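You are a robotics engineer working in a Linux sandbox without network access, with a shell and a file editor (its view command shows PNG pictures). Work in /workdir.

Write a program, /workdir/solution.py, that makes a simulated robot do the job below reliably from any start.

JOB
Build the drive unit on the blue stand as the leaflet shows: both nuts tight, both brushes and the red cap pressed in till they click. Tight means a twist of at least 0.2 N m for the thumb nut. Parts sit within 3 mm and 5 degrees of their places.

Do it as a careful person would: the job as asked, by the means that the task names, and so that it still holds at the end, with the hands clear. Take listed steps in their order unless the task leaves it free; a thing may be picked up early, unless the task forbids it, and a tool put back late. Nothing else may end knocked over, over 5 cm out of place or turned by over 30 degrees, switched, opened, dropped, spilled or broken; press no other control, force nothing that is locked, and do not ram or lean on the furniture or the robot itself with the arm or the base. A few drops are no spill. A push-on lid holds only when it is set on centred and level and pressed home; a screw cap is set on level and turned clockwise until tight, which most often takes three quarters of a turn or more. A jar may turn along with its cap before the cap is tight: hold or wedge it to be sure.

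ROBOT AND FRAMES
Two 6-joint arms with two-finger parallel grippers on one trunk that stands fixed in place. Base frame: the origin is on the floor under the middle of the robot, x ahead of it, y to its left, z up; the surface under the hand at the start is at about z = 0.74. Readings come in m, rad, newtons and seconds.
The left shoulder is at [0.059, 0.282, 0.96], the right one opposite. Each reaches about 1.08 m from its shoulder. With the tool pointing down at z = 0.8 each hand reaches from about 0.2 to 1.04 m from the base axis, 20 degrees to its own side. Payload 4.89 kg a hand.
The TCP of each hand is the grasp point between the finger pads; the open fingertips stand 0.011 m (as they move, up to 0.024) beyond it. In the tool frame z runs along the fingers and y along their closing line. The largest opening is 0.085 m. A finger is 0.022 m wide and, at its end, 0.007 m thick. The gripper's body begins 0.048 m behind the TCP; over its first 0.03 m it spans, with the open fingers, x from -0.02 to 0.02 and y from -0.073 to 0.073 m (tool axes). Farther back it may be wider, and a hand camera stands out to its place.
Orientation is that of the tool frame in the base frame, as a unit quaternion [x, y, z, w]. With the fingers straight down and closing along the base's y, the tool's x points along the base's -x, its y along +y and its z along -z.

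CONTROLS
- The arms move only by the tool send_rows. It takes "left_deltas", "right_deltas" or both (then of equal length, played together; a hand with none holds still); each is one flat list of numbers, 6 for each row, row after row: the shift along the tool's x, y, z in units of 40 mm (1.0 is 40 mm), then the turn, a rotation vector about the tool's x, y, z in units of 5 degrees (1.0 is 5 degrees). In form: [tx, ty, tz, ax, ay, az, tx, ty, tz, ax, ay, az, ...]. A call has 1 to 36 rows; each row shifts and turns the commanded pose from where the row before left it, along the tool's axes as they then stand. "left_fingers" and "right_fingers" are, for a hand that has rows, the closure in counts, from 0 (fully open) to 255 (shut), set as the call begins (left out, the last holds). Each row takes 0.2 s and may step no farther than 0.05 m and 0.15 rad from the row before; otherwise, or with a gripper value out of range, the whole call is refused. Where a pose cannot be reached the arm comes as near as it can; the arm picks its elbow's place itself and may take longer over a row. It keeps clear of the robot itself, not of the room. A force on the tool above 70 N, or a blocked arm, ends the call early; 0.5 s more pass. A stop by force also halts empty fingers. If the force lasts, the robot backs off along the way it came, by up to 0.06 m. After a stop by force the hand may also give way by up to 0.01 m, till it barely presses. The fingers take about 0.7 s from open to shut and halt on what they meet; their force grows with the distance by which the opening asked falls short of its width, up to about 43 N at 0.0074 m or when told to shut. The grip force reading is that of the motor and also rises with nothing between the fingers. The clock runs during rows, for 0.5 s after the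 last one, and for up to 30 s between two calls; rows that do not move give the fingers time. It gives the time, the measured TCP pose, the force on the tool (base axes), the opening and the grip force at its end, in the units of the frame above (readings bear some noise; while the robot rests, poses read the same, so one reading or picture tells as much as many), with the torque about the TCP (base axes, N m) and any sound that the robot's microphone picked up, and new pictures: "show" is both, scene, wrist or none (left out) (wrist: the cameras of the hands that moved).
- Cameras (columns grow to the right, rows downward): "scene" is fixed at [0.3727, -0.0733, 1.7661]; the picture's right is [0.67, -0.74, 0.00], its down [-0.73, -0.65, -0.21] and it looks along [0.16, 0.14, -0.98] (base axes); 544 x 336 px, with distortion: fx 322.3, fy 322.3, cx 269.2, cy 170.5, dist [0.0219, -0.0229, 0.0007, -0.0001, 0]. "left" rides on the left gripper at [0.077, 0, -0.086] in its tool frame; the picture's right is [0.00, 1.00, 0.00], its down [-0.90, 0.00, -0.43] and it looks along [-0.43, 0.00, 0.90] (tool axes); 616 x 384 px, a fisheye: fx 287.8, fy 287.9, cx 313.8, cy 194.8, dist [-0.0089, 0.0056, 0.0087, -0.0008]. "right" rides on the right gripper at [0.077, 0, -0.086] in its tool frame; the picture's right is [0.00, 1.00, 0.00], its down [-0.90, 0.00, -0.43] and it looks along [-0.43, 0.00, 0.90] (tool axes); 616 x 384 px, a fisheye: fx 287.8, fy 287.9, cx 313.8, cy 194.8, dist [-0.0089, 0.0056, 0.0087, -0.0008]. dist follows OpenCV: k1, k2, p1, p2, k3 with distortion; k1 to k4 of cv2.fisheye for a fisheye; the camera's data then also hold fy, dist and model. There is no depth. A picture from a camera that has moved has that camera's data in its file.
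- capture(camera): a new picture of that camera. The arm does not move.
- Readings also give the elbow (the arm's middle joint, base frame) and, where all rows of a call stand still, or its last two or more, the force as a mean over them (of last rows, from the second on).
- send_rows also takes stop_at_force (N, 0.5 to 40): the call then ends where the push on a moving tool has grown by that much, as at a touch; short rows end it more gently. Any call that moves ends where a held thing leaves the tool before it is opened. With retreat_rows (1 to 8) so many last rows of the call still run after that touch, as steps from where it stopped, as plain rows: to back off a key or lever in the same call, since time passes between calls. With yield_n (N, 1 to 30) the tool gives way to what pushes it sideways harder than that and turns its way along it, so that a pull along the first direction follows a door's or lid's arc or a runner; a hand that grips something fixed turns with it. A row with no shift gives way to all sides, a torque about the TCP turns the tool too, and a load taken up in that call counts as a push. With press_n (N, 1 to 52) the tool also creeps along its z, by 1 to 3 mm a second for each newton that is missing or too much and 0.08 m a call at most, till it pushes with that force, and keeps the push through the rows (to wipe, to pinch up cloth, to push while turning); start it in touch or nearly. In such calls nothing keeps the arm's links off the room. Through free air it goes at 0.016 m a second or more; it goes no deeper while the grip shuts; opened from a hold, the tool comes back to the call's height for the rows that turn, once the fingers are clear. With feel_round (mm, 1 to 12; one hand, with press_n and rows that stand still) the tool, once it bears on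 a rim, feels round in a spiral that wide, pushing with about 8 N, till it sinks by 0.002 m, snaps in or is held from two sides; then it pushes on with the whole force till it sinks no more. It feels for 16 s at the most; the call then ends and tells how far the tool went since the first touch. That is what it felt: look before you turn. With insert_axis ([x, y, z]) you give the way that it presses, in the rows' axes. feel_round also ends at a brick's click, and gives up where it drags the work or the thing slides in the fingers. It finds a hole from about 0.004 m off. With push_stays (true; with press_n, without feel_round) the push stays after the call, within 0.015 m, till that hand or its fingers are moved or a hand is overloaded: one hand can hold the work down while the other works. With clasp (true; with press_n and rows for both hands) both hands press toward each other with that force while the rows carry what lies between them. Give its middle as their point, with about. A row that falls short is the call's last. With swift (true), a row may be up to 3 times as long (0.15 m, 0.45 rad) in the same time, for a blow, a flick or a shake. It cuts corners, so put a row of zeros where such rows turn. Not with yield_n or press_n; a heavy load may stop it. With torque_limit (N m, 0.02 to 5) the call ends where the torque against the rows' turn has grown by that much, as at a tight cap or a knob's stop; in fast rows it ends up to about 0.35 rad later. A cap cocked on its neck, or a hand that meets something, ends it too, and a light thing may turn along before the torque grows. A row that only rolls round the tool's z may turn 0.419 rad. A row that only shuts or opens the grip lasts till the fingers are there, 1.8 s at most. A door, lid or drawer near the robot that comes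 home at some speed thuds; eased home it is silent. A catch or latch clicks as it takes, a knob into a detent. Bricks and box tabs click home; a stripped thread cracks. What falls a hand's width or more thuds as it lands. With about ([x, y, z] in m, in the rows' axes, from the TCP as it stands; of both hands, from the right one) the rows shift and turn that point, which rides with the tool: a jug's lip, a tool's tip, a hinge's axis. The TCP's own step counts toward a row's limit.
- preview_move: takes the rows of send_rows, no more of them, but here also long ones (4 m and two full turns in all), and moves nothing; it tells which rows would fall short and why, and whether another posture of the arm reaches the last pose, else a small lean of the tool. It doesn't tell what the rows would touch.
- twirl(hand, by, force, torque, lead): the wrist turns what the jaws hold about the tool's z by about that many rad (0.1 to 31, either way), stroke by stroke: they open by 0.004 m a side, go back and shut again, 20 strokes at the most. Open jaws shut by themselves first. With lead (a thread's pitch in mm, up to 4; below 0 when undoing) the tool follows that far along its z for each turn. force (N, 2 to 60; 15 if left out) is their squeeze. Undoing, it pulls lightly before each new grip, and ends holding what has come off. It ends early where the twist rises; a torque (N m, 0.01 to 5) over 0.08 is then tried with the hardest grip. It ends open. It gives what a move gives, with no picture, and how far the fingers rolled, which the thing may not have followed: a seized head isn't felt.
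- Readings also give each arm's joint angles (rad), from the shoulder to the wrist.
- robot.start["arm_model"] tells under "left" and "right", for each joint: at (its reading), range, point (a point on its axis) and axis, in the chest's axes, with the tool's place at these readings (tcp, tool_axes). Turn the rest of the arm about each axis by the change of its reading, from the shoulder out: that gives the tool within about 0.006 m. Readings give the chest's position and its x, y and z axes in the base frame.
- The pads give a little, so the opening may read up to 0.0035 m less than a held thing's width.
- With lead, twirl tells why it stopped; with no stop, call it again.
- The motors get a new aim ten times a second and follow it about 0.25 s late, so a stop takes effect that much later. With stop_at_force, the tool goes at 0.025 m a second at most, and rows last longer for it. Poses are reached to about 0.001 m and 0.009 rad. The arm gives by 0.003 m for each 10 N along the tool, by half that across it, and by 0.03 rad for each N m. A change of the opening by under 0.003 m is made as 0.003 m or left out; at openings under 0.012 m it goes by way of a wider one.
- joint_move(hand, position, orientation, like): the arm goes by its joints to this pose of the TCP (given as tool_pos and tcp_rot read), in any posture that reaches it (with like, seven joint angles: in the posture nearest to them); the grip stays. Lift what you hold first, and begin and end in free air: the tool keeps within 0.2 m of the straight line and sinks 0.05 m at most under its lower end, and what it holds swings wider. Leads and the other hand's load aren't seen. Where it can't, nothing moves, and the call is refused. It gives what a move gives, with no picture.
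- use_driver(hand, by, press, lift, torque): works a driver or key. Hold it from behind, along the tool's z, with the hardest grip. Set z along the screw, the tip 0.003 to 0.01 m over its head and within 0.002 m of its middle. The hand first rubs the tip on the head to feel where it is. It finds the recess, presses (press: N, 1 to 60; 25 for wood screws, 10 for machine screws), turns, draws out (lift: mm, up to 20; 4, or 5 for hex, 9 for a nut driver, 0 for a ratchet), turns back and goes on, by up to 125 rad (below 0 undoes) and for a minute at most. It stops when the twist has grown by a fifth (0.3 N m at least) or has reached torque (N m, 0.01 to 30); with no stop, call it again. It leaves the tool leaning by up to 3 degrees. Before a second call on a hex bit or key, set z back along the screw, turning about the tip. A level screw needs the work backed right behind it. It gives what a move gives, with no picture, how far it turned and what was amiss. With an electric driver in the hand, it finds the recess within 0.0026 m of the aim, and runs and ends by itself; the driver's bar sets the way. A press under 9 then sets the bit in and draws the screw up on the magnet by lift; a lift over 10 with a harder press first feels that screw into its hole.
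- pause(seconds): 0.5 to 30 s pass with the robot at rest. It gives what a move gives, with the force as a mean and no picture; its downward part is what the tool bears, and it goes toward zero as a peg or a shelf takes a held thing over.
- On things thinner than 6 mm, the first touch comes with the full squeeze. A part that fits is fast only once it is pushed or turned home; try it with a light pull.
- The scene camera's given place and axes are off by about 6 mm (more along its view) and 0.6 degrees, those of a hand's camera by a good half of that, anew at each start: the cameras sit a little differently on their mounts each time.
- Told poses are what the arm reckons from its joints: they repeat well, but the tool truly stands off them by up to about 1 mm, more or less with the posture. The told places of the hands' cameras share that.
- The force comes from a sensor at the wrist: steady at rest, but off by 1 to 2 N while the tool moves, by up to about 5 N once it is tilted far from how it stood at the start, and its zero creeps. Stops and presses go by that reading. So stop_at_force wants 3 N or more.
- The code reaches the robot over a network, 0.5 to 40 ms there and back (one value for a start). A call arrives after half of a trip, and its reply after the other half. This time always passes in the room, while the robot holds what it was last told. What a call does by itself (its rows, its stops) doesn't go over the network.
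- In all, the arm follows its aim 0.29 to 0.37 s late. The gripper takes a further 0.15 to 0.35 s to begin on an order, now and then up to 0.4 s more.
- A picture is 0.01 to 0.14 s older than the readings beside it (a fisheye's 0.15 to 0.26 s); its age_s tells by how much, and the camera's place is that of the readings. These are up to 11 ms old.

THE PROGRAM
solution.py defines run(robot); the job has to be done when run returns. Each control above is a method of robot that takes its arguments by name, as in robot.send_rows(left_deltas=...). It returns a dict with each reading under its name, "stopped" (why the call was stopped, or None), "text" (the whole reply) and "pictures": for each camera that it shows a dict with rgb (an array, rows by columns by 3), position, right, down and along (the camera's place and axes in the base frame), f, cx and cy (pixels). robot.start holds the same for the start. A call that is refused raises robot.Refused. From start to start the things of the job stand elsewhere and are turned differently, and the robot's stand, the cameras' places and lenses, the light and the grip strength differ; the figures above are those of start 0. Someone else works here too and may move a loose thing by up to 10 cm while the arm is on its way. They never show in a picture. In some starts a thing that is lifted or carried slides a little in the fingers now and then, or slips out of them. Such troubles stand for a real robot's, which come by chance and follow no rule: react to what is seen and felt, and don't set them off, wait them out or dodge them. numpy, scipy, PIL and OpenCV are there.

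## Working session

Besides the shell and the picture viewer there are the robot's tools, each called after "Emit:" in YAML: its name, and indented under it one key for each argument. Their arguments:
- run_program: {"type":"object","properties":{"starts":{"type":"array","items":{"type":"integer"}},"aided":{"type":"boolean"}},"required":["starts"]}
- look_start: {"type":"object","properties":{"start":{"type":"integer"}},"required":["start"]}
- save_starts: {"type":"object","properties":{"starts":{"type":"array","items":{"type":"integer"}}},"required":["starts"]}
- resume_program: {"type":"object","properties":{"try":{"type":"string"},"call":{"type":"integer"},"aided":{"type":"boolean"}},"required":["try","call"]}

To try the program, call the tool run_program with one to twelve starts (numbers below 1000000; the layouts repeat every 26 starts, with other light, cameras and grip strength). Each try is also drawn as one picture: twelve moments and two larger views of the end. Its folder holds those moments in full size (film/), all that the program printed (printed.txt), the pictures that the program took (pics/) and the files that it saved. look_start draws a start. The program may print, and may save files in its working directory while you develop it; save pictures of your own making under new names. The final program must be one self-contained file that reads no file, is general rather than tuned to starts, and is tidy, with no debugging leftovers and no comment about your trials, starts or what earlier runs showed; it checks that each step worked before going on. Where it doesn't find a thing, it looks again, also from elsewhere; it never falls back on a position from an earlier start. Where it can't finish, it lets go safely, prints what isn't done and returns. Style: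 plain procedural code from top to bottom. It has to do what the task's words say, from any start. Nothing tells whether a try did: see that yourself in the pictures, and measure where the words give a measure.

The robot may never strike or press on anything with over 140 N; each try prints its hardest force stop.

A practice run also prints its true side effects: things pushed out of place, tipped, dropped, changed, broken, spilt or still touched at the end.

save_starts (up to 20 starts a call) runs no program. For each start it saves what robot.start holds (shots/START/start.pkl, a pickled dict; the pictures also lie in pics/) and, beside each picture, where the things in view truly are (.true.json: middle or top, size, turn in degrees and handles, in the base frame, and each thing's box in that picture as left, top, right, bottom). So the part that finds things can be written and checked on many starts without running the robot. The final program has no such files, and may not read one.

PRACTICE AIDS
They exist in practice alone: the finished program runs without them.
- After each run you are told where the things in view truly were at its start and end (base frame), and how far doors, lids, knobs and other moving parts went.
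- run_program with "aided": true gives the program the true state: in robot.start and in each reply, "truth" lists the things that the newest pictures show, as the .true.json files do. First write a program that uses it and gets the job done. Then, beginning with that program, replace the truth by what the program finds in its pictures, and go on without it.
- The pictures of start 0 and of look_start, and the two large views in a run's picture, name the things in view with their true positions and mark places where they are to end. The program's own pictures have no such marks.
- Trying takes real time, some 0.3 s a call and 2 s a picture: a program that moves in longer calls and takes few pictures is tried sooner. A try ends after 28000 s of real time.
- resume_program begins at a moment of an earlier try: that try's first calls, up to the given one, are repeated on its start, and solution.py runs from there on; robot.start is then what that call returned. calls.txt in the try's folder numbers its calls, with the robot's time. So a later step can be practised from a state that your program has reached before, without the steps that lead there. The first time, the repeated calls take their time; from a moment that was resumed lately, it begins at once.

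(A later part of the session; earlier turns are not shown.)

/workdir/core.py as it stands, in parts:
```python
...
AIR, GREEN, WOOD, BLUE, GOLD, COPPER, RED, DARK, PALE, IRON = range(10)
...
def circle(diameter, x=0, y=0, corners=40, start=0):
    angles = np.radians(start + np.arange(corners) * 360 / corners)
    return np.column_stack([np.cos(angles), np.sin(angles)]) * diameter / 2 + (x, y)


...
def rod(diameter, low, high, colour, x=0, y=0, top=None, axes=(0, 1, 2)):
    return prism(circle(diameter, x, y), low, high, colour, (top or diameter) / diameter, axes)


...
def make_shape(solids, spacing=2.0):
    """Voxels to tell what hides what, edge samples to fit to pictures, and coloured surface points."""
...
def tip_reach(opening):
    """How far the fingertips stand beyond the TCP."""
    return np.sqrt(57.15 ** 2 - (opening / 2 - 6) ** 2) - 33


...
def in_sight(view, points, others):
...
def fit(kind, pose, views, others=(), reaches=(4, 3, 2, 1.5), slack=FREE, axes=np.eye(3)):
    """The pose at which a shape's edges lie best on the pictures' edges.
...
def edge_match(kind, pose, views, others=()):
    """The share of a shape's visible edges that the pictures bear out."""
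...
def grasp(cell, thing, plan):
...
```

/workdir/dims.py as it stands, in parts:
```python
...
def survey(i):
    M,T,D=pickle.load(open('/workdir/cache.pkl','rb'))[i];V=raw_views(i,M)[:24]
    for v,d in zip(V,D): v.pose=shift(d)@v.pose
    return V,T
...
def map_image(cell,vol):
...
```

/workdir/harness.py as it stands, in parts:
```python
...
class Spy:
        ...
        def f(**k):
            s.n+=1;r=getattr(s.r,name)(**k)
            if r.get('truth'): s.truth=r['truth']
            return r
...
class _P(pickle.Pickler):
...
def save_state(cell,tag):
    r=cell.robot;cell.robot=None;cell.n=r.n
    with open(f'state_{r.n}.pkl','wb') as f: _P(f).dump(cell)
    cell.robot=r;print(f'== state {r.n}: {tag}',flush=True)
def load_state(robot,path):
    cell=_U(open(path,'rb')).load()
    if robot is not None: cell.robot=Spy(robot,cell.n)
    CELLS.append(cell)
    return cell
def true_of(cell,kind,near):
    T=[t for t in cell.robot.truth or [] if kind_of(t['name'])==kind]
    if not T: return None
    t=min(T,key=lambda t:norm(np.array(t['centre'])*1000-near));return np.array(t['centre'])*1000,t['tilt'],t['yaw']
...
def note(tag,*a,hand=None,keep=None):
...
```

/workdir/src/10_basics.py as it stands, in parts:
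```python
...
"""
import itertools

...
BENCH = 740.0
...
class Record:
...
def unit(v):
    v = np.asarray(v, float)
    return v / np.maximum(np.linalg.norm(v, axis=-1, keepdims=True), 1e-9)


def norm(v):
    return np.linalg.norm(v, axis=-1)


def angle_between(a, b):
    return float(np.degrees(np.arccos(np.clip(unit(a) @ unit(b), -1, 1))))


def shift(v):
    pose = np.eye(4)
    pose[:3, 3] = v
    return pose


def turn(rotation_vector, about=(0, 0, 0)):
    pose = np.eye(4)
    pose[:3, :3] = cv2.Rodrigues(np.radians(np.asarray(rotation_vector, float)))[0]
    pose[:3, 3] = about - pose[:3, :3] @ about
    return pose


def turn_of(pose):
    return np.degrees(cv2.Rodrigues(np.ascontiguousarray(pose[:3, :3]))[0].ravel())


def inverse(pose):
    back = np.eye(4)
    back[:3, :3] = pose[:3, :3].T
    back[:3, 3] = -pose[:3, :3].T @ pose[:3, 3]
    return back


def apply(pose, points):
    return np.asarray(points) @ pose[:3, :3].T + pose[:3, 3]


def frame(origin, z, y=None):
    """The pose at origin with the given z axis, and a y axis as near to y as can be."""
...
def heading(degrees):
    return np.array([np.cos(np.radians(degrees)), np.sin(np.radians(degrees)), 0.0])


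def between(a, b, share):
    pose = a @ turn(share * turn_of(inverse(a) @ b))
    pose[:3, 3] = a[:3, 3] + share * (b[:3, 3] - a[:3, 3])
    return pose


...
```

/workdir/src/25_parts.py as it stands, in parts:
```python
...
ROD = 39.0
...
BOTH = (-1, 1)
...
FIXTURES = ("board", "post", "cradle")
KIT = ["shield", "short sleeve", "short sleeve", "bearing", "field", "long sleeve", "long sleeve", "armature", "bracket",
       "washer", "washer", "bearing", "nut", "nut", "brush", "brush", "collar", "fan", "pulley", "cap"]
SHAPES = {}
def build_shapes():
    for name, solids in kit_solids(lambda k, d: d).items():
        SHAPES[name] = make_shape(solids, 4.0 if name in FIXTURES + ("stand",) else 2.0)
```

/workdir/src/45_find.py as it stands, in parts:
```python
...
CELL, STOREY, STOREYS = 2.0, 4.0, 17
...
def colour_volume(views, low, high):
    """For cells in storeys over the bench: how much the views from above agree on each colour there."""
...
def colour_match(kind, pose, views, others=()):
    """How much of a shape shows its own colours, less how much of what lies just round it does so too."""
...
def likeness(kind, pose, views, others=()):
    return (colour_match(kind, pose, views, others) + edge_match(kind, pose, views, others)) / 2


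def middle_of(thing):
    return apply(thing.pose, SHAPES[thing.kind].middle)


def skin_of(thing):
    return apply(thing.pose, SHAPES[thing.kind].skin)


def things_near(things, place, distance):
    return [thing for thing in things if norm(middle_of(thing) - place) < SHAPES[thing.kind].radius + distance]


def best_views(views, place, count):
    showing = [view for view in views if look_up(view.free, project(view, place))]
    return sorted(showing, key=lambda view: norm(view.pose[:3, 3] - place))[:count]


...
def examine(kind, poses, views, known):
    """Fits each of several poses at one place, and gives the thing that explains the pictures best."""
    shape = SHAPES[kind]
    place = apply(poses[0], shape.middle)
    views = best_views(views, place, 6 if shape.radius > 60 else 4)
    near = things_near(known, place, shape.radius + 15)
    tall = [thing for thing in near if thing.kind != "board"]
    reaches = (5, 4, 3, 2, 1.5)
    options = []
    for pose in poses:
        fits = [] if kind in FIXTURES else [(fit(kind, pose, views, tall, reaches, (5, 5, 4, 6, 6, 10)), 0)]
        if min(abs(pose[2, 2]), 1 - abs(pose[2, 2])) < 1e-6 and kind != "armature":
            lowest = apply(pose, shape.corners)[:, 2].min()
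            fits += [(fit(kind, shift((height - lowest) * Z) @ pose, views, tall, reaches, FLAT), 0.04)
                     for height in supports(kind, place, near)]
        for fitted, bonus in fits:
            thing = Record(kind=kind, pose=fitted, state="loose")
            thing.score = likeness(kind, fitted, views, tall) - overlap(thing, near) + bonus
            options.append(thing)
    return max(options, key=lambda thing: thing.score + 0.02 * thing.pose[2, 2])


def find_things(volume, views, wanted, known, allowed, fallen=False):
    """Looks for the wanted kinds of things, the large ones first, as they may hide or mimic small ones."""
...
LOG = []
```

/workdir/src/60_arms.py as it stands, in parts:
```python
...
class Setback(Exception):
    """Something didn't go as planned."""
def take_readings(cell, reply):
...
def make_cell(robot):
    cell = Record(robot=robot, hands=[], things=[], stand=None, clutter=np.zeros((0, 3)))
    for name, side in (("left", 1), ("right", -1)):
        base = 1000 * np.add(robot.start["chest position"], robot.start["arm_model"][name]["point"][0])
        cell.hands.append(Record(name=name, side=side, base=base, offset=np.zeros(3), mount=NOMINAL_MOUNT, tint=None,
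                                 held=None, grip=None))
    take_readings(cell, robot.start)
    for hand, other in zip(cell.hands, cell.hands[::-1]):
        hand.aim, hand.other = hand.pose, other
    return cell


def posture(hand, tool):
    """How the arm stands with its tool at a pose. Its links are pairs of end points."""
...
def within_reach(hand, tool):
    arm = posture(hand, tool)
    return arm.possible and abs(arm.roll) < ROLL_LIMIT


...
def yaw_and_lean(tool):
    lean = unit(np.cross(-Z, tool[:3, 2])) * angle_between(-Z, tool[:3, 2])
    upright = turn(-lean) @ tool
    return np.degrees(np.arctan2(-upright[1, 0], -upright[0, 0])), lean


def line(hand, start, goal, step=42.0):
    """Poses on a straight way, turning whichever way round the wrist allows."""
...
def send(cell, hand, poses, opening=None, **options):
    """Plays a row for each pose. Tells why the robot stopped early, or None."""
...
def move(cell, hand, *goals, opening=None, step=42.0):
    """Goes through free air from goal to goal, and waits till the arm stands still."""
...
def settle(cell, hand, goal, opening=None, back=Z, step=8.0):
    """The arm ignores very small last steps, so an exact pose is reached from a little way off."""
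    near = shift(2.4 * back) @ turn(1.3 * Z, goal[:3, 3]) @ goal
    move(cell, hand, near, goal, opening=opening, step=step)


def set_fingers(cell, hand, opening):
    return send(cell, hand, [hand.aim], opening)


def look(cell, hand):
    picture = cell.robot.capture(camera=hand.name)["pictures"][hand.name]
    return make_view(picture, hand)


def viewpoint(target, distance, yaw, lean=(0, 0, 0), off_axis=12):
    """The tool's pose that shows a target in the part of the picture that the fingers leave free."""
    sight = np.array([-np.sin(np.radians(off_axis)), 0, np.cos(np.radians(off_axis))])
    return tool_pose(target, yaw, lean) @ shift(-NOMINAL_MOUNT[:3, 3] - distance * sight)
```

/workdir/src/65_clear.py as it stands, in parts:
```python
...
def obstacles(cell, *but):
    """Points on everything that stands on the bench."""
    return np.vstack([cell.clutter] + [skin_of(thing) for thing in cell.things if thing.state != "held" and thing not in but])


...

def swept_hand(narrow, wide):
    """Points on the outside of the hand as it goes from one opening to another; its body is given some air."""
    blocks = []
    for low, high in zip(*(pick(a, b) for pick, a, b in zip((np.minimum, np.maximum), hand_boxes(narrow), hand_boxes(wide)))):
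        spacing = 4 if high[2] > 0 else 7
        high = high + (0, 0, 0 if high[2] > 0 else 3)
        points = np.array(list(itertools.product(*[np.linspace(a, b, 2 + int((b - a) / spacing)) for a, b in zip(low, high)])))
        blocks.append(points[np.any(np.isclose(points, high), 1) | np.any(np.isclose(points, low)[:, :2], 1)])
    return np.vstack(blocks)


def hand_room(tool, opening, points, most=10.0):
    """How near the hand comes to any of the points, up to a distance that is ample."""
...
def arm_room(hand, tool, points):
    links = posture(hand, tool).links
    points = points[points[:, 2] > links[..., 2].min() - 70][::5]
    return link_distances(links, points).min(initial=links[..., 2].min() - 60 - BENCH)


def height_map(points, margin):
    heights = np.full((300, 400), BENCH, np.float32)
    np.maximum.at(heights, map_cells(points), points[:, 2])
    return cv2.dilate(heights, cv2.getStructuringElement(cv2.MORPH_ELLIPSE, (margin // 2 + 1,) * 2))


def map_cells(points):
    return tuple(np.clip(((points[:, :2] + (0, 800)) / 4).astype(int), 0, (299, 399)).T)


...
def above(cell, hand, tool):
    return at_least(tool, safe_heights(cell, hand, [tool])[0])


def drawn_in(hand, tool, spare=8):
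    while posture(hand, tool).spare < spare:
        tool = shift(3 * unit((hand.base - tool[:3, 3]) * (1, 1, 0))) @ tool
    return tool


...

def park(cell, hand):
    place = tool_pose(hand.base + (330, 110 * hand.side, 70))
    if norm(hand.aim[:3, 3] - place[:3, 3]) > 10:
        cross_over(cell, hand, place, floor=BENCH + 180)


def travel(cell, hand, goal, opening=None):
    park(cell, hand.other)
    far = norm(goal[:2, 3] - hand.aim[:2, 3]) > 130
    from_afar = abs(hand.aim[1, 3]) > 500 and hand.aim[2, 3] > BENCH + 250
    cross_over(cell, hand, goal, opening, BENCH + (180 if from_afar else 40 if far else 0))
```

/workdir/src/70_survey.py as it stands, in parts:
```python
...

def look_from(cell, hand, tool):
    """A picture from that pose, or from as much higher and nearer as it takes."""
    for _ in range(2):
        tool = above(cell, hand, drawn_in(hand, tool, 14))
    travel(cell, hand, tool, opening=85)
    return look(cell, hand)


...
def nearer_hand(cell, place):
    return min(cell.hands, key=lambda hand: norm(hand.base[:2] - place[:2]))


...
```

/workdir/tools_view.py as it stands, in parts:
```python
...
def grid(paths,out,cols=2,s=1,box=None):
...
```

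View /workdir/view/a.png

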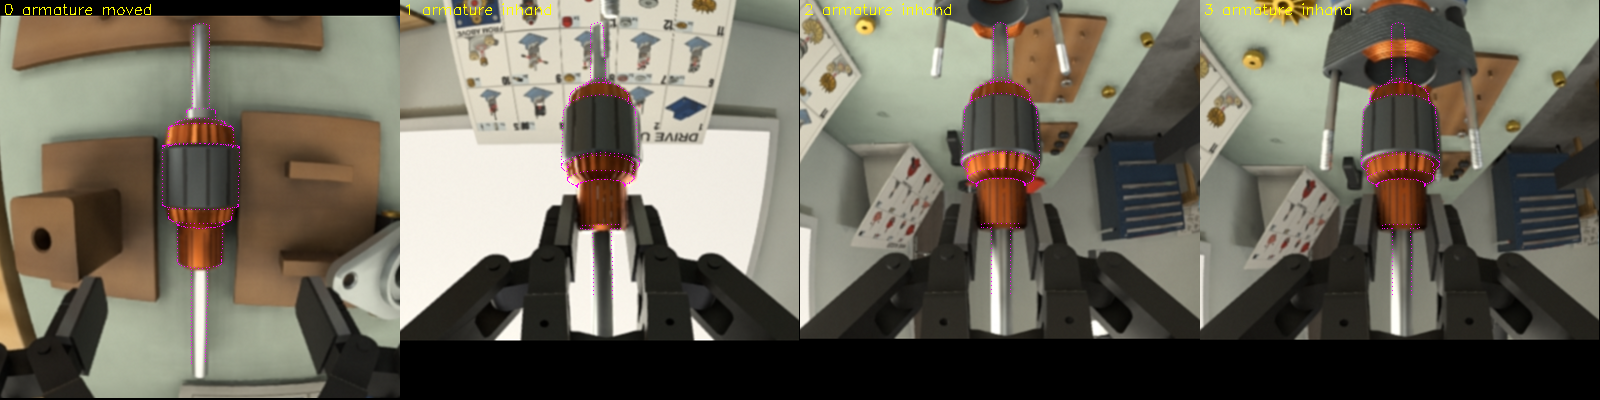

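```bash
cd /workdir
python3 - <<'E'
p='/workdir/src/25_parts.py';s=open(p).read()
s=s.replace('''        "post":''','''        "rod's end": [rod(5.8, -16, 0, PALE)],
        "shaft's end": [rod(9.2, -20, 0, PALE)],
        "post":''')
s=s.replace('''make_shape(solids, 4.0 if name in FIXTURES + ("stand",) else 2.0)''','''make_shape(solids, 4.0 if name in FIXTURES + ("stand",) else 2.0 if name in KIT else 1.0)''')
open(p,'w').write(s)

p='/workdir/src/45_find.py';s=open(p).read()
old=s[s.index("        if min(abs(pose[2, 2]), 1 - abs(pose[2, 2]))"):s.index("            lowest = apply(pose, shape.corners)")]
s=s.replace(old,'''        axis = pose[:3, 2]
        square = axis * ((0, 0, 1) if abs(axis[2]) > 0.7 else (1, 1, 0))
        if angle_between(axis, square) < 9 and kind != "armature":
            pose = turn(swing_to(axis, square), apply(pose, shape.middle)) @ pose
''')
open(p,'w').write(s)
p='/workdir/src/10_basics.py';s=open(p).read()
s=s.replace('''def shift(v):''','''def swing_to(a, b):
    """The rotation vector that turns one direction into another."""
    return unit(np.cross(a, b)) * angle_between(a, b)


def shift(v):''')
open(p,'w').write(s)
p='/workdir/src/60_arms.py';s=open(p).read()
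s=s.replace("unit(np.cross(-Z, tool[:3, 2])) * angle_between(-Z, tool[:3, 2])","swing_to(-Z, tool[:3, 2])")
s=s.replace("stand=None, clutter","stand=None, pins=[], clutter")
open(p,'w').write(s)
p='/workdir/src/70_survey.py';s=open(p).read()
s=s.replace("def look_from(cell, hand, tool):","def look_from(cell, hand, tool, opening=85):").replace("travel(cell, hand, tool, opening=85)","travel(cell, hand, tool, opening)")
open(p,'w').write(s)
p='/workdir/src/65_clear.py';s=open(p).read()
s=s.replace('''def park(''','''def rise(cell, hand, least=0):
    move(cell, hand, drawn_in(hand, above(cell, hand, shift(least * Z) @ hand.aim)), step=25)


def park(''')
open(p,'w').write(s)
E
cat > src/75_grasp.py <<'E'
# ---------------------------------------------------------------- choosing a grip

def band(width, low, high, least=3.0, spins=(0,), aside=0.0, droop=0):
    """A stretch along a part where the pads may hold it: its width, its ends, how much of it they must cover.

    A heavy part that is held far from its middle droops in the grip by about the given angle.
    """
    return Record(width=width, low=low, high=high, least=least, spins=spins, aside=aside, droop=droop)


ACROSS = (90, 77, 103, 62, 118)
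BANDS = {"shield": [band(5.7, 92, 126, 18, (0, 180), ROD)], "field": [band(56, 8, 38, 10, ACROSS)],
         "armature": [band(23.6, 108, 128.5, 13, droop=30), band(8.8, 129, 160, 18, droop=50), band(39.3, 76, 94, 17)],
         "bracket": [band(56.5, 18, 25.2, 6, ACROSS)], "bearing": [band(30, 0, 9)],
         "short sleeve": [band(12.7, 0, 27, 7)], "long sleeve": [band(12.9, 0, 35, 7)], "washer": [band(18, 0, 2.4, 2.3)],
         "nut": [band(25, 6, 14.6)], "brush": [band(13.7, 18.6, 35.4, 7)], "collar": [band(17.8, 0, 14.8, 5)],
         "fan": [band(56, 0, 12, 7)], "pulley": [band(40, 0, 18, 17)], "cap": [band(17, 0, 11.1)]}
FLANGED = ("shield", "field", "bracket")
EITHER_WAY_UP = ("short sleeve", "long sleeve", "bearing", "field", "washer", "collar", "pulley")
GAP = 10
MOST_LEAN = 56
MARGIN_COSTS = {1: 6.0, 2: 3.0, 3: 1.5, 5: 0.5, 9: 0.0}


def grips(kind):
    """Poses of a part in the tool's frame in which the pads can hold it, the best first."""
    options = []
    for zone, pitch, depth in itertools.product(BANDS[kind], range(-165, 181, 15), (3, 6, 10, 14)):
        tip, length = tip_reach(zone.width), zone.high - zone.low
        levels = np.linspace(zone.low - 1, zone.high + 2, int(np.clip(length / 1.2, 4, 9)))
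        for spin, level in itertools.product(zone.spins, levels if pitch % 180 or depth == 3 else ()):
            pads = (tip - depth) * Z
            pose = shift(pads) @ turn((180 - pitch) * Y) @ turn(spin * Z) @ shift((0, -zone.aside, -level))
            points = apply(pose, np.linspace((0, zone.aside, zone.low), (0, zone.aside, zone.high), 40))
            contact = length * np.mean((np.abs(points[:, 0]) < 10) & (points[:, 2] < tip - 0.7) & (points[:, 2] > tip - 34))
            if contact >= zone.least:
                cost = min(length, 20) / contact + abs(spin - zone.spins[0]) % 180 / 30 + zone.droop / 15 + (pitch != 0) / 2
                options.append(Record(pose=pose, pitch=pitch, width=zone.width, droop=zone.droop, pads=pads, cost=cost))
    return sorted(options, key=lambda grip: grip.cost + abs(grip.pitch) / 30)


def alike(kind, pose, turned_over=False):
    """The poses in which a part looks the same as in the given one."""
    if kind not in FLANGED + ("fan",):
        pose = frame(pose[:3, 3], pose[:3, 2], np.cross(Z, pose[:3, 2]) if abs(pose[2, 2]) < 0.995 else None)
    step = 180 if kind in FLANGED else 45 if kind == "brush" else 30 if kind == "fan" else 10
    poses = [pose @ turn(spin * Z) for spin in range(0, 360, step)]
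    if turned_over and kind in EITHER_WAY_UP:
        poses += [pose @ turn(180 * Y, SHAPES[kind].middle) for pose in poses]
    return poses


def relief(points, middle):
    """Height maps of the surroundings of a place, grown sideways by each of the margins."""
    corner = middle[:2] - 300
    points = points[np.all(np.abs(points[:, :2] - middle[:2]) < 299, 1)]
    heights = np.full((600, 600), BENCH, np.float32)
    np.maximum.at(heights, tuple(np.round(points[:, :2] - corner).astype(int).T), points[:, 2])
    maps = [cv2.dilate(heights, cv2.getStructuringElement(cv2.MORPH_ELLIPSE, (2 * margin + 1,) * 2)) for margin in MARGIN_COSTS]
    return Record(corner=corner, points=points, maps=np.stack(maps, -1).reshape(-1, len(maps)))


def lifts_needed(ground, body, tool):
    """For each margin, how far the hand must stay above a pose to clear the ground."""
    points = apply(tool, body)
    cells = np.clip(points[:, :2] - ground.corner + 0.5, 0, 599).astype(int)
    return np.maximum(0, np.max(ground.maps.take(600 * cells[:, 0] + cells[:, 1], 0).T.copy() - points[:, 2], 1) + 1.2)


def strain(hand, tool):
    arm = posture(hand, tool)
    return max(0, 40 - arm.spare) / 25 + max(0, abs(arm.roll) - 130) / 40 + 8 * max(0, arm.askew - 0.8)


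def best_station(hands, tools, ground, body, most_lean, most_lift, now=None):
    """For each hand, the best of several poses for the tool at one place."""
    options, best = [], {}
    for tool in tools:
        lean = angle_between(tool[:3, 2], -Z)
        if lean <= most_lean:
            turning = 0.15 * (1 + tool[0, 0]) if now is None else min(2, angle_between(tool[:3, 1], now[:3, 1]) / 8)
            lifts = lifts_needed(ground, body, tool)
            costs = np.where(lifts <= most_lift, list(MARGIN_COSTS.values()) + lifts / 15, np.inf)
            if costs.min() < np.inf:
                options.append(Record(tool=tool, lift=lifts[costs.argmin()],
                                      cost=costs.min() + lean / 30 + 4 * abs(tool[2, 1]) + turning))
    for hand, option in itertools.product(hands, sorted(options, key=lambda option: option.cost)):
        tool = shift(option.lift * Z) @ option.tool
        to_beat = best[hand].cost if hand in best else np.inf
        if (option.cost < to_beat and option.cost + strain(hand, tool) < to_beat and within_reach(hand, tool)
                and within_reach(hand, shift(50 * Z) @ tool) and arm_room(hand, tool, ground.points) > 4):
            best[hand] = Record(tool=option.tool, lift=option.lift, cost=option.cost + strain(hand, tool))
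    return best


def least_lean(poses, grip):
    return np.degrees(np.arccos(min(1, np.max(-np.array(poses)[:, 2, :3] @ grip[2, :3]))))


def plan_move(cell, thing, seat):
    """The hand, the grip and the poses that best bring a thing to a seat, or None."""
    others, targets = obstacles(cell, thing), seat.poses
    here, there = relief(others, middle_of(thing)), relief(others, targets[0][:3, 3])
    sources, best = alike(thing.kind, thing.pose, True), None
    for grip in grips(thing.kind):
        droop = np.sign(grip.pitch) * min(grip.droop * norm(thing.pose[:2, 2]), max(0, abs(grip.pitch) - 25))
        carried = turn(droop * Y, grip.pads) @ grip.pose
        leans = least_lean(sources, grip.pose), least_lean(targets, carried)
        if (leans[0] > MOST_LEAN or leans[1] > seat.lean or best and grip.cost + sum(leans) / 30 + 0.3 >= best.cost
                or hand_room(np.eye(4), grip.width + 3, apply(grip.pose, SHAPES[thing.kind].skin)) < 1.2):
            continue
        body = swept_hand(grip.width, grip.width + GAP)
        picks = best_station(cell.hands, sources @ inverse(grip.pose), here, body, MOST_LEAN, 0)
        places = best_station(picks, targets @ inverse(carried), there, body, seat.lean, seat.drop) if picks else {}
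        for hand, place in places.items():
            cost = grip.cost + picks[hand].cost + place.cost + 0.3 * (hand is not nearer_hand(cell, middle_of(thing)))
            if best is None or cost < best.cost:
                best = Record(thing=thing, seat=seat, hand=hand, grip=grip, pick=picks[hand].tool, target=place.tool @ carried,
                              drop=place.lift, cost=cost, costs=(grip.cost, picks[hand].cost, place.cost))
    return best


def plan_setting(cell, plan):
    """Chooses the part's turn in its seat anew, as the hand now holds it. Tells whether there is any."""
    hand, seat = plan.hand, plan.seat
    ground, body = relief(obstacles(cell), seat.poses[0][:3, 3]), swept_hand(plan.grip.width, plan.grip.width + GAP)
    place = best_station([hand], seat.poses @ inverse(hand.grip), ground, body, seat.lean + 10, seat.drop + 1.5, hand.aim).get(hand)
    if place:
        plan.target, plan.drop = place.tool @ hand.grip, min(place.lift, seat.drop)
    return place is not None


E
sed -i 's/^def swept_hand(narrow, wide):/@functools.cache\ndef swept_hand(narrow, wide):/' src/65_clear.py; sed -i 's/^import itertools/import functools\nimport itertools/' src/10_basics.py
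cat > src/78_seats.py <<'E'
# ---------------------------------------------------------------- where the parts belong

def make_seat(kind, poses, entry, drop=0, lean=80, pin=None):
    """A part goes in against its seat's z axis, or straight down onto the bench.

    Its entry is how far before the seat it meets what it goes onto, its drop how far it may be left to slide by itself.
    """
    return Record(kind=kind, poses=np.array(poses), out=poses[0][:3, 2] if entry else Z, entry=entry, drop=drop, lean=lean,
                  pin=pin, part=None, tries=0)


def leaflet_steps(cell):
    """The leaflet's steps, each a list of seats. Levels count from the top of the stand."""
    base = cell.stand.pose @ shift(40 * Z)
    rods = [Record(kind="rod's end", owner="shield", pose=base @ shift((0, ROD * side, 126)), play=1) for side in BOTH]
    shaft = Record(kind="shaft's end", owner="armature", pose=base @ shift(169.7 * Z), play=4)
    cell.pins = rods + [shaft]
    for pin in cell.pins:
        pin.off = np.zeros(3)

    def in_the_middle(kind, level, entry, drop=0, pin=None):
        return make_seat(kind, alike(kind, base @ shift(level * Z)), entry - level, drop, pin=pin)

    def on_the_shaft(kind, level, drop=0):
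        return in_the_middle(kind, level, 169.7, drop, shaft)

    def on_the_rods(kind, level, drop=0, lean=80):
        return [make_seat(kind, alike(kind, pin.pose @ shift((level - 126) * Z)), 126 - level, drop, lean, pin) for pin in rods]

    brushes = [base @ shift((10.4 * side, 0, 90.3)) @ turn(90 * side * Y) for side in BOTH]
    return [[in_the_middle("shield", 0, 6)],
            [in_the_middle("bearing", 8, 14, 4), *on_the_rods("short sleeve", 8, 40)],
            [in_the_middle("field", 27, 118)],
            [in_the_middle("armature", -34.3, 17), *on_the_rods("long sleeve", 65)],
            [in_the_middle("bracket", 82, 151.7, pin=shaft)],
            [on_the_shaft("bearing", 107, 5), *on_the_rods("washer", 107, 6)],
            on_the_rods("nut", 109.4, lean=1),
            [make_seat("brush", [pose, pose @ turn(180 * Z)], 18.6) for pose in brushes],
            [on_the_shaft("collar", 116, 12)],
            [on_the_shaft("fan", 131)],
            [on_the_shaft("pulley", 143)],
            [on_the_shaft("cap", 161)]]


def bench_seat(cell, thing, tilt):
    """A free place on the bench for a thing, tilted so: near where it is, and with room all round."""
    shape, area = SHAPES[thing.kind], cell.area
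    taken = height_map(obstacles(cell, thing), 4)[map_cells(area.places.reshape(-1, 2))].reshape(area.allowed.shape) > BENCH
    room = CELL * ndimage.distance_transform_edt(ndimage.binary_erosion(area.allowed, iterations=12) & ~taken)
    cells = np.argwhere(room[::5, ::5] > 20) * 5
    places = area.places[tuple(cells.T)]
    ways = [turn(spin * Z) @ turn(tilt * X) @ shift(-shape.middle) for spin in range(0, 360, 15)]
    rooms = []
    for way in ways:
        under = np.round(apply(way, shape.skin[:250])[:, :2] / CELL).astype(int)
        rooms.append(room.take(np.add.outer(cells @ (room.shape[1], 1), under @ (room.shape[1], 1)), mode="clip").min(1))
    far = np.maximum(0, norm(places - nearer_hand(cell, middle_of(thing)).base[:2]) - 680)
    near_the_stand = np.maximum(0, 170 - norm(places - cell.stand.pose[:2, 3]))
    best = np.argmax(np.minimum(np.max(rooms, 0), 45) - 0.06 * norm(places - middle_of(thing)[:2]) - 0.2 * (far + near_the_stand))
    poses = [shift((*places[best], BENCH - apply(way, shape.corners)[:, 2].min())) @ way @ turn(spin * Z)
             for way, left in zip(ways, rooms) if left[best] > 0.6 * np.max(rooms, 0)[best] for spin in ((90, 270) if tilt else (0,))]
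    return make_seat(thing.kind, poses, 0, 3, MOST_LEAN)


def lying_on(cell, thing):
    """The loose parts that the thing would strike on its way up."""
    points, covering = skin_of(thing), []
    for other in neighbours(cell, thing):
        if other.state == "loose":
            over = skin_of(other)
            pairs = cKDTree(points[:, :2]).sparse_distance_matrix(cKDTree(over[:, :2]), 0.8, output_type="ndarray")
            if len(pairs) > 8 and np.mean(over[pairs["j"], 2] - points[pairs["i"], 2]) > 2:
                covering.append(other)
    return covering


def plan_aside(cell, thing):
    """A plan that sets a thing on a free place, the right way up or at least nearer to that."""
    for tilt in (90,) if thing.kind in ("armature", "brush") else (0, 90):
        plan = plan_move(cell, thing, bench_seat(cell, thing, tilt))
        if plan:
            return plan
    return None


def next_move(cell, thing, seat):
    """What brings a thing nearer to its seat: the move there itself, or one that makes it possible."""
    in_the_way = thing
    for _ in range(3):
        in_the_way = (lying_on(cell, in_the_way) + [in_the_way])[0]
    plan = plan_aside(cell, in_the_way) if in_the_way is not thing else None
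    plan = plan or plan_move(cell, thing, seat) or plan_aside(cell, thing)
    near = cKDTree(skin_of(thing))
    for other in sorted(neighbours(cell, thing, 60), key=lambda other: near.query(skin_of(other)[:200])[0].min()):
        if not plan and other.state == "loose" and other.kind in KIT:
            plan = plan_aside(cell, other)
    if not plan:
        raise Setback(f"there is no way to take hold of the {thing.kind}")
    return plan


E
cat > src/80_pick.py <<'E'
# ---------------------------------------------------------------- picking up

def straight(start, goal, step):
    count = int(norm(goal[:3, 3] - start[:3, 3]) / step + norm(turn_of(inverse(start) @ goal)) / 4) + 1
    return [between(start, goal, share) for share in np.linspace(0, 1, count + 1)[1:]]


def feel_to(cell, hand, goal, step, force):
    """Goes straight to a goal unless it touches something on the way. Tells whether it did."""
    return send(cell, hand, straight(hand.aim, goal, step) + [goal], stop_at_force=force)


def neighbours(cell, thing, distance=120):
    return [other for other in things_near(cell.things, middle_of(thing), distance)
            if other is not thing and other.state != "held" and other.kind != "board"]


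def missing_parts(cell):
    missing = list(KIT)
    for thing in cell.things:
        if thing.kind in missing:
            missing.remove(thing.kind)
    return missing


def search_round(cell, kind, place):
    """Looks for a part round the place where it was last known to be."""
    middle = np.r_[place[:2], BENCH]
    hand = nearer_hand(cell, middle)
    views = [look_from(cell, hand, viewpoint(middle + (ahead, aside, 0), 270, 0, off_axis=0))
             for ahead, aside in ((-100, -70), (30, -70), (30, 70), (-100, 70))]
    low = np.maximum(0, (middle[:2] - 250 - cell.area.places[0, 0]) // CELL).astype(int)
    window = np.s_[low[0]:low[0] + 250, low[1]:low[1] + 250]
    places = cell.area.places[window]
    volume = colour_volume(views, places[0, 0], places[-1, -1] + CELL / 2)
    allowed = cell.area.allowed[window] & (norm(places - middle[:2]) < 150)
    found = [thing for thing in find_things(volume, views, [kind], cell.things, allowed, True) if thing.score > 0.58]
    note("search", kind, [(middle_of(t).round(), round(t.score, 2), round(angle_between(t.pose[:3, 2], Z))) for t in found])
    cell.things += found


def look_closely(cell, plan):
    """Looks at the thing from above and from just before the grasp. Tells whether the plan still holds."""
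    hand, thing = plan.hand, plan.thing
    known = [other for other in cell.things if other is not thing]
    views = [look_from(cell, hand, viewpoint(middle_of(thing), 190, yaw_and_lean(plan.pick)[0]), plan.grip.width + GAP)]
    seen = examine(thing.kind, [thing.pose], views, known)
    if seen.score > 0.45:
        travel(cell, hand, plan.pick @ shift(-28 * Z))
        views.append(look(cell, hand))
        seen = examine(thing.kind, [thing.pose, seen.pose], views, known)
    last = likeness(thing.kind, seen.pose, views[-1:], neighbours(cell, thing))
    note("closely", middle_of(seen) - middle_of(thing), seen.score, last, keep=(thing.kind, views[-1], seen.pose))
    if seen.score < 0.5 or last < 0.4:
        cell.things.remove(thing)
        search_round(cell, thing.kind, middle_of(thing))
        return False
    if thing.kind not in FLANGED + ("fan",):
        seen.pose = frame(seen.pose[:3, 3], seen.pose[:3, 2], thing.pose[:3, 1])
    change = seen.pose @ inverse(thing.pose)
    moved = norm(middle_of(seen) - middle_of(thing))
    thing.pose, plan.pick = seen.pose, change @ plan.pick
    return moved < 2.5 and norm(turn_of(change)) < 4


def centred(grip, pads):
    """A grip as it is once the pads have closed on the part and squared it."""
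    axis = grip[:3, 2]
    return shift(-pads[1] * Y) @ turn(swing_to(axis, axis * (1, 0, 1)), pads) @ grip


def pick_up(cell, plan):
    hand, thing, grip = plan.hand, plan.thing, plan.grip
    settle(cell, hand, plan.pick @ shift(-22 * Z), back=-plan.pick[:3, 2])
    if feel_to(cell, hand, plan.pick, 5, 6) and norm(hand.pose[:3, 3] - plan.pick[:3, 3]) > 2:
        raise Setback(f"the fingers met something on their way to the {thing.kind}")
    set_fingers(cell, hand, 0)
    note("grasp", hand=hand)
    if abs(hand.opening - grip.width) > 2.5:
        set_fingers(cell, hand, max(hand.opening, grip.width) + GAP)
        raise Setback(f"the fingers missed the {thing.kind}")
    miss = inverse(hand.pose) @ plan.pick
    hand.held, hand.grip, thing.state = thing, centred(miss @ grip.pose, apply(miss, grip.pads)), "held"
    move(cell, hand, drawn_in(hand, shift((130 if grip.droop else 25) * Z) @ hand.aim), step=10)
    if grip.droop:
        check_grip(cell, plan, np.sign(grip.pitch) * np.arange(0, 80, 5))


def check_grip(cell, plan, swings=(0, -5, 5, -11, 11, -18, 18)):
    """Looks how the held part sits between the fingers. Tells how far it has moved there."""
    hand, kind, pads = plan.hand, plan.thing.kind, plan.grip.pads
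    view = look(cell, hand)
    starts = [turn(swing * Y, pads) for swing in swings] + [shift(way) for way in (3 * X, -3 * X, 4 * Z)]
    starts += [turn((0, swing, spin), pads) for swing in (-2, 2) for spin in (-10, -5, 5, 10) if kind in FLANGED]
    poses = [fit(kind, view.tool @ start @ hand.grip, [view], neighbours_of_hand(cell, hand), (6, 4, 3, 2, 1.5),
                 (3, 0.4, 1, 0.7, 5, 3), view.tool[:3, :3]) for start in starts]
    scores = [likeness(kind, pose, [view]) - 0.02 * (number > 0) for number, pose in enumerate(poses)]
    plan.thing.pose = poses[np.argmax(scores)]
    grip = inverse(view.tool) @ plan.thing.pose
    note("inhand", apply(grip, SHAPES[kind].middle) - apply(hand.grip, SHAPES[kind].middle), turn_of(grip @ inverse(hand.grip)), np.argmax(scores), max(scores), keep=(kind, view, view.tool @ grip))
    moved = norm(apply(grip, SHAPES[kind].corners) - apply(hand.grip, SHAPES[kind].corners)).max()
    hand.grip = grip
    sight_pins(cell, view)
    return moved


def neighbours_of_hand(cell, hand):
    return [thing for thing in things_near(cell.things, hand.pose[:3, 3], 120) if thing.state == "fixed"]


def sight_pins(cell, view):
    """Notes how far the ends of the rods and of the shaft stand off their places, where a picture shows them."""
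    for pin in cell.pins:
        others = [thing for thing in cell.things if thing.state != "loose" and thing.kind != pin.owner]
        rim = apply(pin.pose, np.column_stack([circle(12, corners=8), np.zeros(8)])) + pin.off
        if (any(thing.kind == pin.owner and thing.state == "fixed" for thing in cell.things) and in_sight(view, rim, others).all()
                and angle_between(view.pose[:3, 3] - pin.pose[:3, 3], Z) < 50 and norm(view.pose[:3, 3] - pin.pose[:3, 3]) < 230):
            starts = [pin.off] + [0.7 * pin.play * heading(way) for way in range(0, 360, 60)]
            poses = [fit(pin.kind, shift(start) @ pin.pose, [view], others, (3, 2, 1.5), (1, 1, 0.01, 0.01, 0.01, 0.01)) for start in starts]
            scores = [edge_match(pin.kind, pose, [view], others) for pose in poses]
            off = poses[np.argmax(scores)][:3, 3] - pin.pose[:3, 3]
            note("pin", pin.kind, off[:2], max(scores), keep=(pin.kind, view, poses[np.argmax(scores)]))
            if max(scores) > 0.5 and norm(off) < pin.play + 1:
                pin.off = off


E
cat > src/85_fit.py <<'E'
# ---------------------------------------------------------------- putting parts in place

def way_left(plan):
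    return ((plan.hand.pose @ plan.hand.grip)[:3, 3] - plan.target[:3, 3]) @ plan.seat.out


def tool_before(plan, distance):
    """The tool's pose with the part so far before its seat. It starts on its pin and then draws that into line."""
    seat = plan.seat
    aside = seat.pin.off * np.clip((distance - seat.entry + 40) / 25, 0, 1) if seat.pin else 0
    return shift(distance * seat.out + aside) @ plan.target @ inverse(plan.hand.grip)


def advance(cell, plan, entry, end, force=5):
    """Pushes the part toward its seat, slowly where it is likely to touch. Tells whether it did."""
    distances = [way_left(plan)]
    while distances[-1] > end:
        slow = entry - 4 < distances[-1] < entry + 6 or distances[-1] < end + 10
        distances.append(max(end, distances[-1] - (2 if slow else 5)))
    touched = send(cell, plan.hand, [tool_before(plan, distance) for distance in distances[1:] + [end]], stop_at_force=force)
    still_held(cell, plan)
    return touched


def still_held(cell, plan):
    if "left the tool" in (cell.reply["stopped"] or "") or plan.hand.opening < plan.grip.width - 4:
        raise Setback(f"the {plan.thing.kind} slipped out of the fingers")


def bring(cell, plan):
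    """Carries the part to above its seat, and looks till it's sure how the part sits in the hand."""
    hand, seat = plan.hand, plan.seat
    for _ in range(4):
        if not plan_setting(cell, plan):
            break
        travel(cell, hand, above(cell, hand, tool_before(plan, seat.entry + (28 if seat.pin else 10))))
        still_held(cell, plan)
        if check_grip(cell, plan) < 4 and plan_setting(cell, plan):
            return
    raise Setback(f"the {seat.kind} sits badly in the fingers")


def insert(cell, plan):
    hand, seat = plan.hand, plan.seat
    start = seat.entry + 3
    near = tool_before(plan, start + 6)
    if norm(turn_of(near @ inverse(hand.aim))) > 8 or norm(near[:3, 3] - hand.aim[:3, 3]) > 30:
        travel(cell, hand, above(cell, hand, near))
        if feel_to(cell, hand, near, 5, 4):
            raise Setback(f"the {seat.kind} met something on its way")
        check_grip(cell, plan)
    for attempt in range(4):
        settle(cell, hand, tool_before(plan, start), back=seat.out)
        note("before", offs(plan))
        touched = advance(cell, plan, start - 3, plan.drop or -5)
        note("advanced", offs(plan), hand=hand)
        if touched and way_left(plan) > plan.drop + 2.5 and attempt % 2:
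            send(cell, hand, 3 * [hand.aim], press_n=8, feel_round=3, insert_axis=list(-seat.out @ hand.aim[:3, :3]))
            note("felt", offs(plan), hand=hand)
        if way_left(plan) <= plan.drop + 2.5:
            return
        if check_grip(cell, plan) > 6:
            break
        start = way_left(plan) + 2.5
    raise Setback(f"the {seat.kind} would not go in")


def let_go(cell, plan, state):
    hand = plan.hand
    set_fingers(cell, hand, plan.grip.width + GAP)
    hand.held, plan.thing.pose, plan.thing.state = None, plan.target, state
    rise(cell, hand, 25)


def set_down(cell, plan):
    bring(cell, plan)
    travel(cell, plan.hand, tool_before(plan, 10))
    advance(cell, plan, 0, -3, 4)
    note("down", offs(plan), hand=plan.hand)
    let_go(cell, plan, "loose")


def is_seated(cell, hand, seat, pose):
    view = look(cell, hand)
    others = [thing for thing in cell.things if thing.state == "fixed" and thing.pose is not pose]
    seen = fit(seat.kind, pose, [view], others, slack=(0.4, 0.4, 4, 1, 1, 4))
    note("after", seen[:3, 3] - pose[:3, 3], edge_match(seat.kind, seen, [view], others), colour_match(seat.kind, seen, [view], others), keep=(seat.kind, view, seen))
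    sight_pins(cell, view)
    return True


def fetch(cell, seat):
    """Gets a part for the seat into a hand, after whatever it takes to make that possible."""
    surveys = 0
    for _ in range(14):
        parts = [thing for thing in cell.things if thing.kind == seat.kind and thing.state == "loose"]
        if parts:
            plan = next_move(cell, min(parts, key=lambda part: (len(lying_on(cell, part)), -part.score)), seat)
            note("PLAN", plan.thing.kind, plan.hand.name, plan.grip.pitch, plan.grip.width, np.array(plan.costs), plan.seat is seat)
            if look_closely(cell, plan):
                cell.plan = plan
                pick_up(cell, plan)
                if plan.seat is seat:
                    return plan
                set_down(cell, plan)
        elif not surveys:
            surveys += 1
            survey(cell, missing_parts(cell), True)
    raise Setback(f"no {seat.kind} could be taken up")


def fill(cell, seat):
    plan = fetch(cell, seat)
    bring(cell, plan)
    insert(cell, plan)
    let_go(cell, plan, "fixed")
    if is_seated(cell, plan.hand, seat, plan.target):
        seat.part = plan.thing


def recover(cell):
    """Gets both hands empty and clear again after a setback."""
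    plan = cell.plan
    take_readings(cell, cell.robot.pause(seconds=1))
    if plan and plan.hand.held and abs(plan.hand.opening - plan.grip.width) < 4:
        back_out(cell, plan)
        for tilt in (90,) if plan.thing.kind in ("armature", "brush") else (0, 90):
            plan.seat = bench_seat(cell, plan.thing, tilt)
            if plan.hand.held and plan_setting(cell, plan):
                set_down(cell, plan)
    elif plan and plan.hand.held:
        place = apply(plan.hand.pose @ plan.hand.grip, SHAPES[plan.thing.kind].middle)
        plan.hand.held = None
        cell.things.remove(plan.thing)
        rise(cell, plan.hand, 20)
        search_round(cell, plan.thing.kind, place)
    for hand in cell.hands:
        rise(cell, hand)


def back_out(cell, plan):
    hand, seat = plan.hand, plan.seat
    if norm(np.cross((hand.pose @ hand.grip)[:3, 3] - plan.target[:3, 3], seat.out)) < 8 and way_left(plan) < seat.entry + 5:
        move(cell, hand, shift((seat.entry + 5 - way_left(plan)) * seat.out) @ hand.aim, step=5)
    rise(cell, hand)


E
cat > src/90_run.py <<'E'
# ---------------------------------------------------------------- the job

def do_step(cell, step):
    while not all(seat.part for seat in step):
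        seat = min((seat for seat in step if not seat.part), key=lambda seat: seat.tries // 2)
        seat.tries += 1
        if seat.tries > 6:
            raise Setback(f"the {seat.kind} could not be fitted")
        try:
            if cell.upset:
                recover(cell)
            cell.upset = False
            fill(cell, seat)
            checkpoint(cell, seat)
        except Setback as setback:
            print("Trying again:", setback)
            cell.upset = True


E
sed -i 's/stand=None, pins=\[\], clutter/stand=None, pins=[], plan=None, upset=False, clutter/' src/60_arms.py
cat >> harness.py <<'E'
def offs(plan):
    d=(plan.hand.pose@plan.hand.grip)[:3,3]-plan.target[:3,3];return d
def checkpoint(cell,seat):
    t=seat and seat.part and true_of(cell,seat.kind,middle_of(seat.part))
    take_readings(cell,cell.robot.pause(seconds=.5));save_state(cell,f"{seat and seat.kind} {t and (t[0]-middle_of(seat.part),t[1]) or ''} {time.time()-T0:.0f}s")
T0=time.time()
E
cat > t11.py <<'E'
from dims import *
import sys
build_shapes();base=load_state(None,'s20_78.pkl')
for i in map(int,sys.argv[1:]):
    cell=load_state(None,f'cells/{i}.pkl');out=[];t=time.time()
    for step in leaflet_steps(cell):
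      for seat in step:
        for n in range(5):
            parts=[x for x in cell.things if x.kind==seat.kind and x.state=='loose']
            if not parts: out.append(f'NO {seat.kind}');break
            th=min(parts,key=lambda part:(len(lying_on(cell,part)),-part.score))
            try: p=next_move(cell,th,seat)
            except Setback as e: out.append(f'FAIL {seat.kind}');th.pose=seat.poses[0];th.state='fixed';break
            if p.seat is not seat or p.costs[1]>2.9 or p.costs[2]>3.9 or abs(p.grip.pitch)>45 and seat.kind!='brush':
                out.append(f"{'' if p.seat is seat else 'ASIDE('+seat.kind+') '}{p.thing.kind} {p.hand.name[0]} p{p.grip.pitch} w{p.grip.width:.0f} lean{angle_between(p.pick[:3,2],-Z):.0f} c{p.costs[1]:.1f}/{p.costs[2]:.1f}")
            p.thing.pose=p.target
            if p.seat is seat: p.thing.state='fixed';break
    print(i,f'{time.time()-t:.0f}s','; '.join(out),flush=True)
E
mkdir -p cells; cat > t12.py <<'E'
from dims import *
import sys
build_shapes()
for i in map(int,sys.argv[1:]):
    V,T=survey(i);cell=load_state(None,'s20_78.pkl');cell.stand=Record(kind='stand',pose=T[0][1],state='fixed');cell.things=[cell.stand];core.survey_views=lambda c:V;core.LOG.clear();t=time.time()
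    core.survey(cell,['board','board','post','cradle']+KIT);out=[];F=cell.things
    for k,p,m in T[1:]:
        c=apply(p,SHAPES[k].middle);f=min([f for f in F if f.kind==k],key=lambda f:norm(middle_of(f)-c),default=None)
        if f is None: out.append(f'MISS {k}');continue
        d=norm(middle_of(f)-c);a=angle_between(p[:3,2],f.pose[:3,2])
        if k not in('nut','armature','fan','bracket'): a=min(a,180-a)
        if d>3.5 or a>12: out.append(f'{k}@{c[:2].round()} d{d:.0f} a{a:.0f} s{f.score:.2f} true{likeness(k,p,best_views(V,c,4)):.2f}')
    print(i,f'{time.time()-t:.0f}s',out,missing_parts(cell),[f'{f.kind} {f.score:.2f}' for f in F[1:] if f.score<0.6],flush=True)
    cell.robot=None;cell.n=0;_P=globals().get('_P') or __import__('dims')._P;_P(open(f'cells/{i}.pkl','wb')).dump(cell)
E
sh build.sh; (python3 t12.py $(seq 0 2 25) > /tmp/a.txt 2>&1 & sleep 2; python3 t12.py $(seq 1 2 25) > /tmp/b.txt 2>&1; wait); sort -n /tmp/a.txt /tmp/b.txt
```

```text
0 33s [] [] []
1 27s [] [] []
2 23s [] [] []
3 28s ['MISS bracket'] ['bracket'] ['cradle 0.59']
4 19s ['short sleeve@[630. 132.] d1 a13 s0.88 true0.65'] [] []
5 27s ['MISS bracket'] ['bracket'] ['cradle 0.59']
6 29s ['collar@[ 670. -188.] d1 a89 s0.74 true0.63'] [] []
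7 32s [] [] ['short sleeve 0.59']
8 27s [] [] ['bearing 0.58']
9 36s ['shield@[701. 171.] d318 a2 s0.66 true0.63'] [] ['bracket 0.59']
10 25s ['bracket@[613. -75.] d0 a14 s0.76 true0.61'] [] []
11 25s [] [] []
12 23s [] [] []
13 25s [] [] []
14 34s ['MISS bracket'] ['bracket'] ['cradle 0.59']
15 23s ['bracket@[715.   4.] d2 a16 s0.75 true0.55'] [] []
16 26s [] [] []
17 25s [] [] []
18 27s [] [] ['cradle 0.60']
19 22s [] [] []
20 24s [] [] []
21 25s ['long sleeve@[706. 251.] d1 a25 s0.85 true0.48'] [] []
22 34s ['collar@[ 586. -129.] d2 a16 s0.74 true0.77'] [] ['armature 0.56', 'brush 0.60', 'short sleeve 0.56']
23 28s [] [] []
24 25s [] [] []
25 27s [] [] ['bearing 0.59']
```

```bash
cd /workdir && cat > t13.py <<'E'
from dims import *
import sys
build_shapes();ims=[]
for i in map(int,sys.argv[2:]):
    V,T=survey(i);cell=load_state(None,'s20_78.pkl');cell.stand=Record(kind='stand',pose=T[0][1],state='fixed');cell.things=[cell.stand];core.survey_views=lambda c:V;core.LOG.clear()
    keep={};nc=core.note_clutter
    def spy(cell,volume,*a): keep['v']=volume;nc(cell,volume,*a)
    core.note_clutter=spy;core.survey(cell,['board','board','post','cradle']+KIT);core.note_clutter=nc
    ims.append(cv2.resize(map_image(cell,keep['v']),None,fx=.8,fy=.8))
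    for k,o,ch in core.LOG:
        if k in sys.argv[1].split(','): print(i,k,[(middle_of(t).round().astype(int).tolist(),round(float(t.score),2),round(turn_of(t.pose)[2])) for t in o[:6]])
grid(ims,'view/d.png',2)
E
python3 t13.py cradle,bracket,shield 3 5 14 9
```

```text
3 cradle [([705, -220, 754], 0.59, 0), ([502, 490, 754], 0.5, 0), ([540, 196, 754], 0.47, 0), ([540, 326, 754], 0.45, 0), ([553, -220, 754], 0.39, 0), ([536, -87, 754], 0.32, 7)]
3 shield [([756, 47, 803], 0.8, 140), ([620, 593, 803], 0.29, -1), ([457, 5, 803], 0.21, 166)]
3 bracket [([754, 47, 756], 0.46, 144), ([884, 530, 756], 0.14, -9), ([440, -33, 756], 0.21, 150), ([766, 21, 756], 0.12, 78), ([611, 586, 756], 0.24, 146), ([719, 27, 769], 0.19, 88)]
5 cradle [([757, -275, 754], 0.59, -4), ([496, -280, 754], 0.35, -12), ([447, 440, 754], 0.48, 0), ([461, 148, 754], 0.4, 0), ([466, 278, 754], 0.43, 0), ([675, -132, 754], 0.56, 19)]
5 shield [([627, 140, 803], 0.78, 94), ([408, 21, 803], 0.24, 167), ([772, -126, 803], 0.16, 122)]
5 bracket [([623, 139, 756], 0.34, 131), ([690, -90, 763], 0.31, -4), ([767, -129, 756], 0.27, 134), ([406, 5, 756], 0.25, 146), ([660, -109, 756], 0.3, 143), ([597, 132, 780], 0.22, 19)]
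14 cradle [([657, -269, 754], 0.59, 0), ([487, -258, 754], 0.34, -11), ([482, 135, 754], 0.42, 0), ([451, 441, 755], 0.45, 0), ([487, 265, 754], 0.44, 0), ([665, -159, 755], 0.55, 6)]
14 shield [([730, -42, 803], 0.74, 150), ([372, -240, 812], 0.2, 170), ([781, 239, 803], 0.22, 134)]
14 bracket [([727, -41, 756], 0.41, 145), ([786, 172, 756], 0.35, 146), ([780, 239, 756], 0.37, 147), ([754, -24, 756], 0.27, 142), ([782, 205, 756], 0.37, 143), ([854, -162, 772], 0.23, 71)]
9 cradle [([705, -269, 754], 0.55, 0), ([471, 160, 754], 0.44, -15), ([724, -145, 754], 0.61, 0), ([508, 284, 754], 0.39, -15), ([505, 441, 754], 0.47, -1), ([552, -251, 754], 0.39, 1)]
9 shield [([699, -146, 831], 0.66, 152), ([702, 172, 803], 0.57, 76), ([434, -242, 803], 0.2, 168), ([625, 555, 803], 0.3, 169), ([414, -278, 803], 0.23, 143), ([635, 155, 803], 0.18, 121)]
9 bracket [([697, -146, 765], 0.59, 152), ([701, 171, 756], 0.46, 85), ([709, -179, 765], 0.15, 75), ([678, 166, 766], 0.27, 111), ([724, 143, 780], 0.17, 81), ([418, -277, 762], 0.22, 140)]
```

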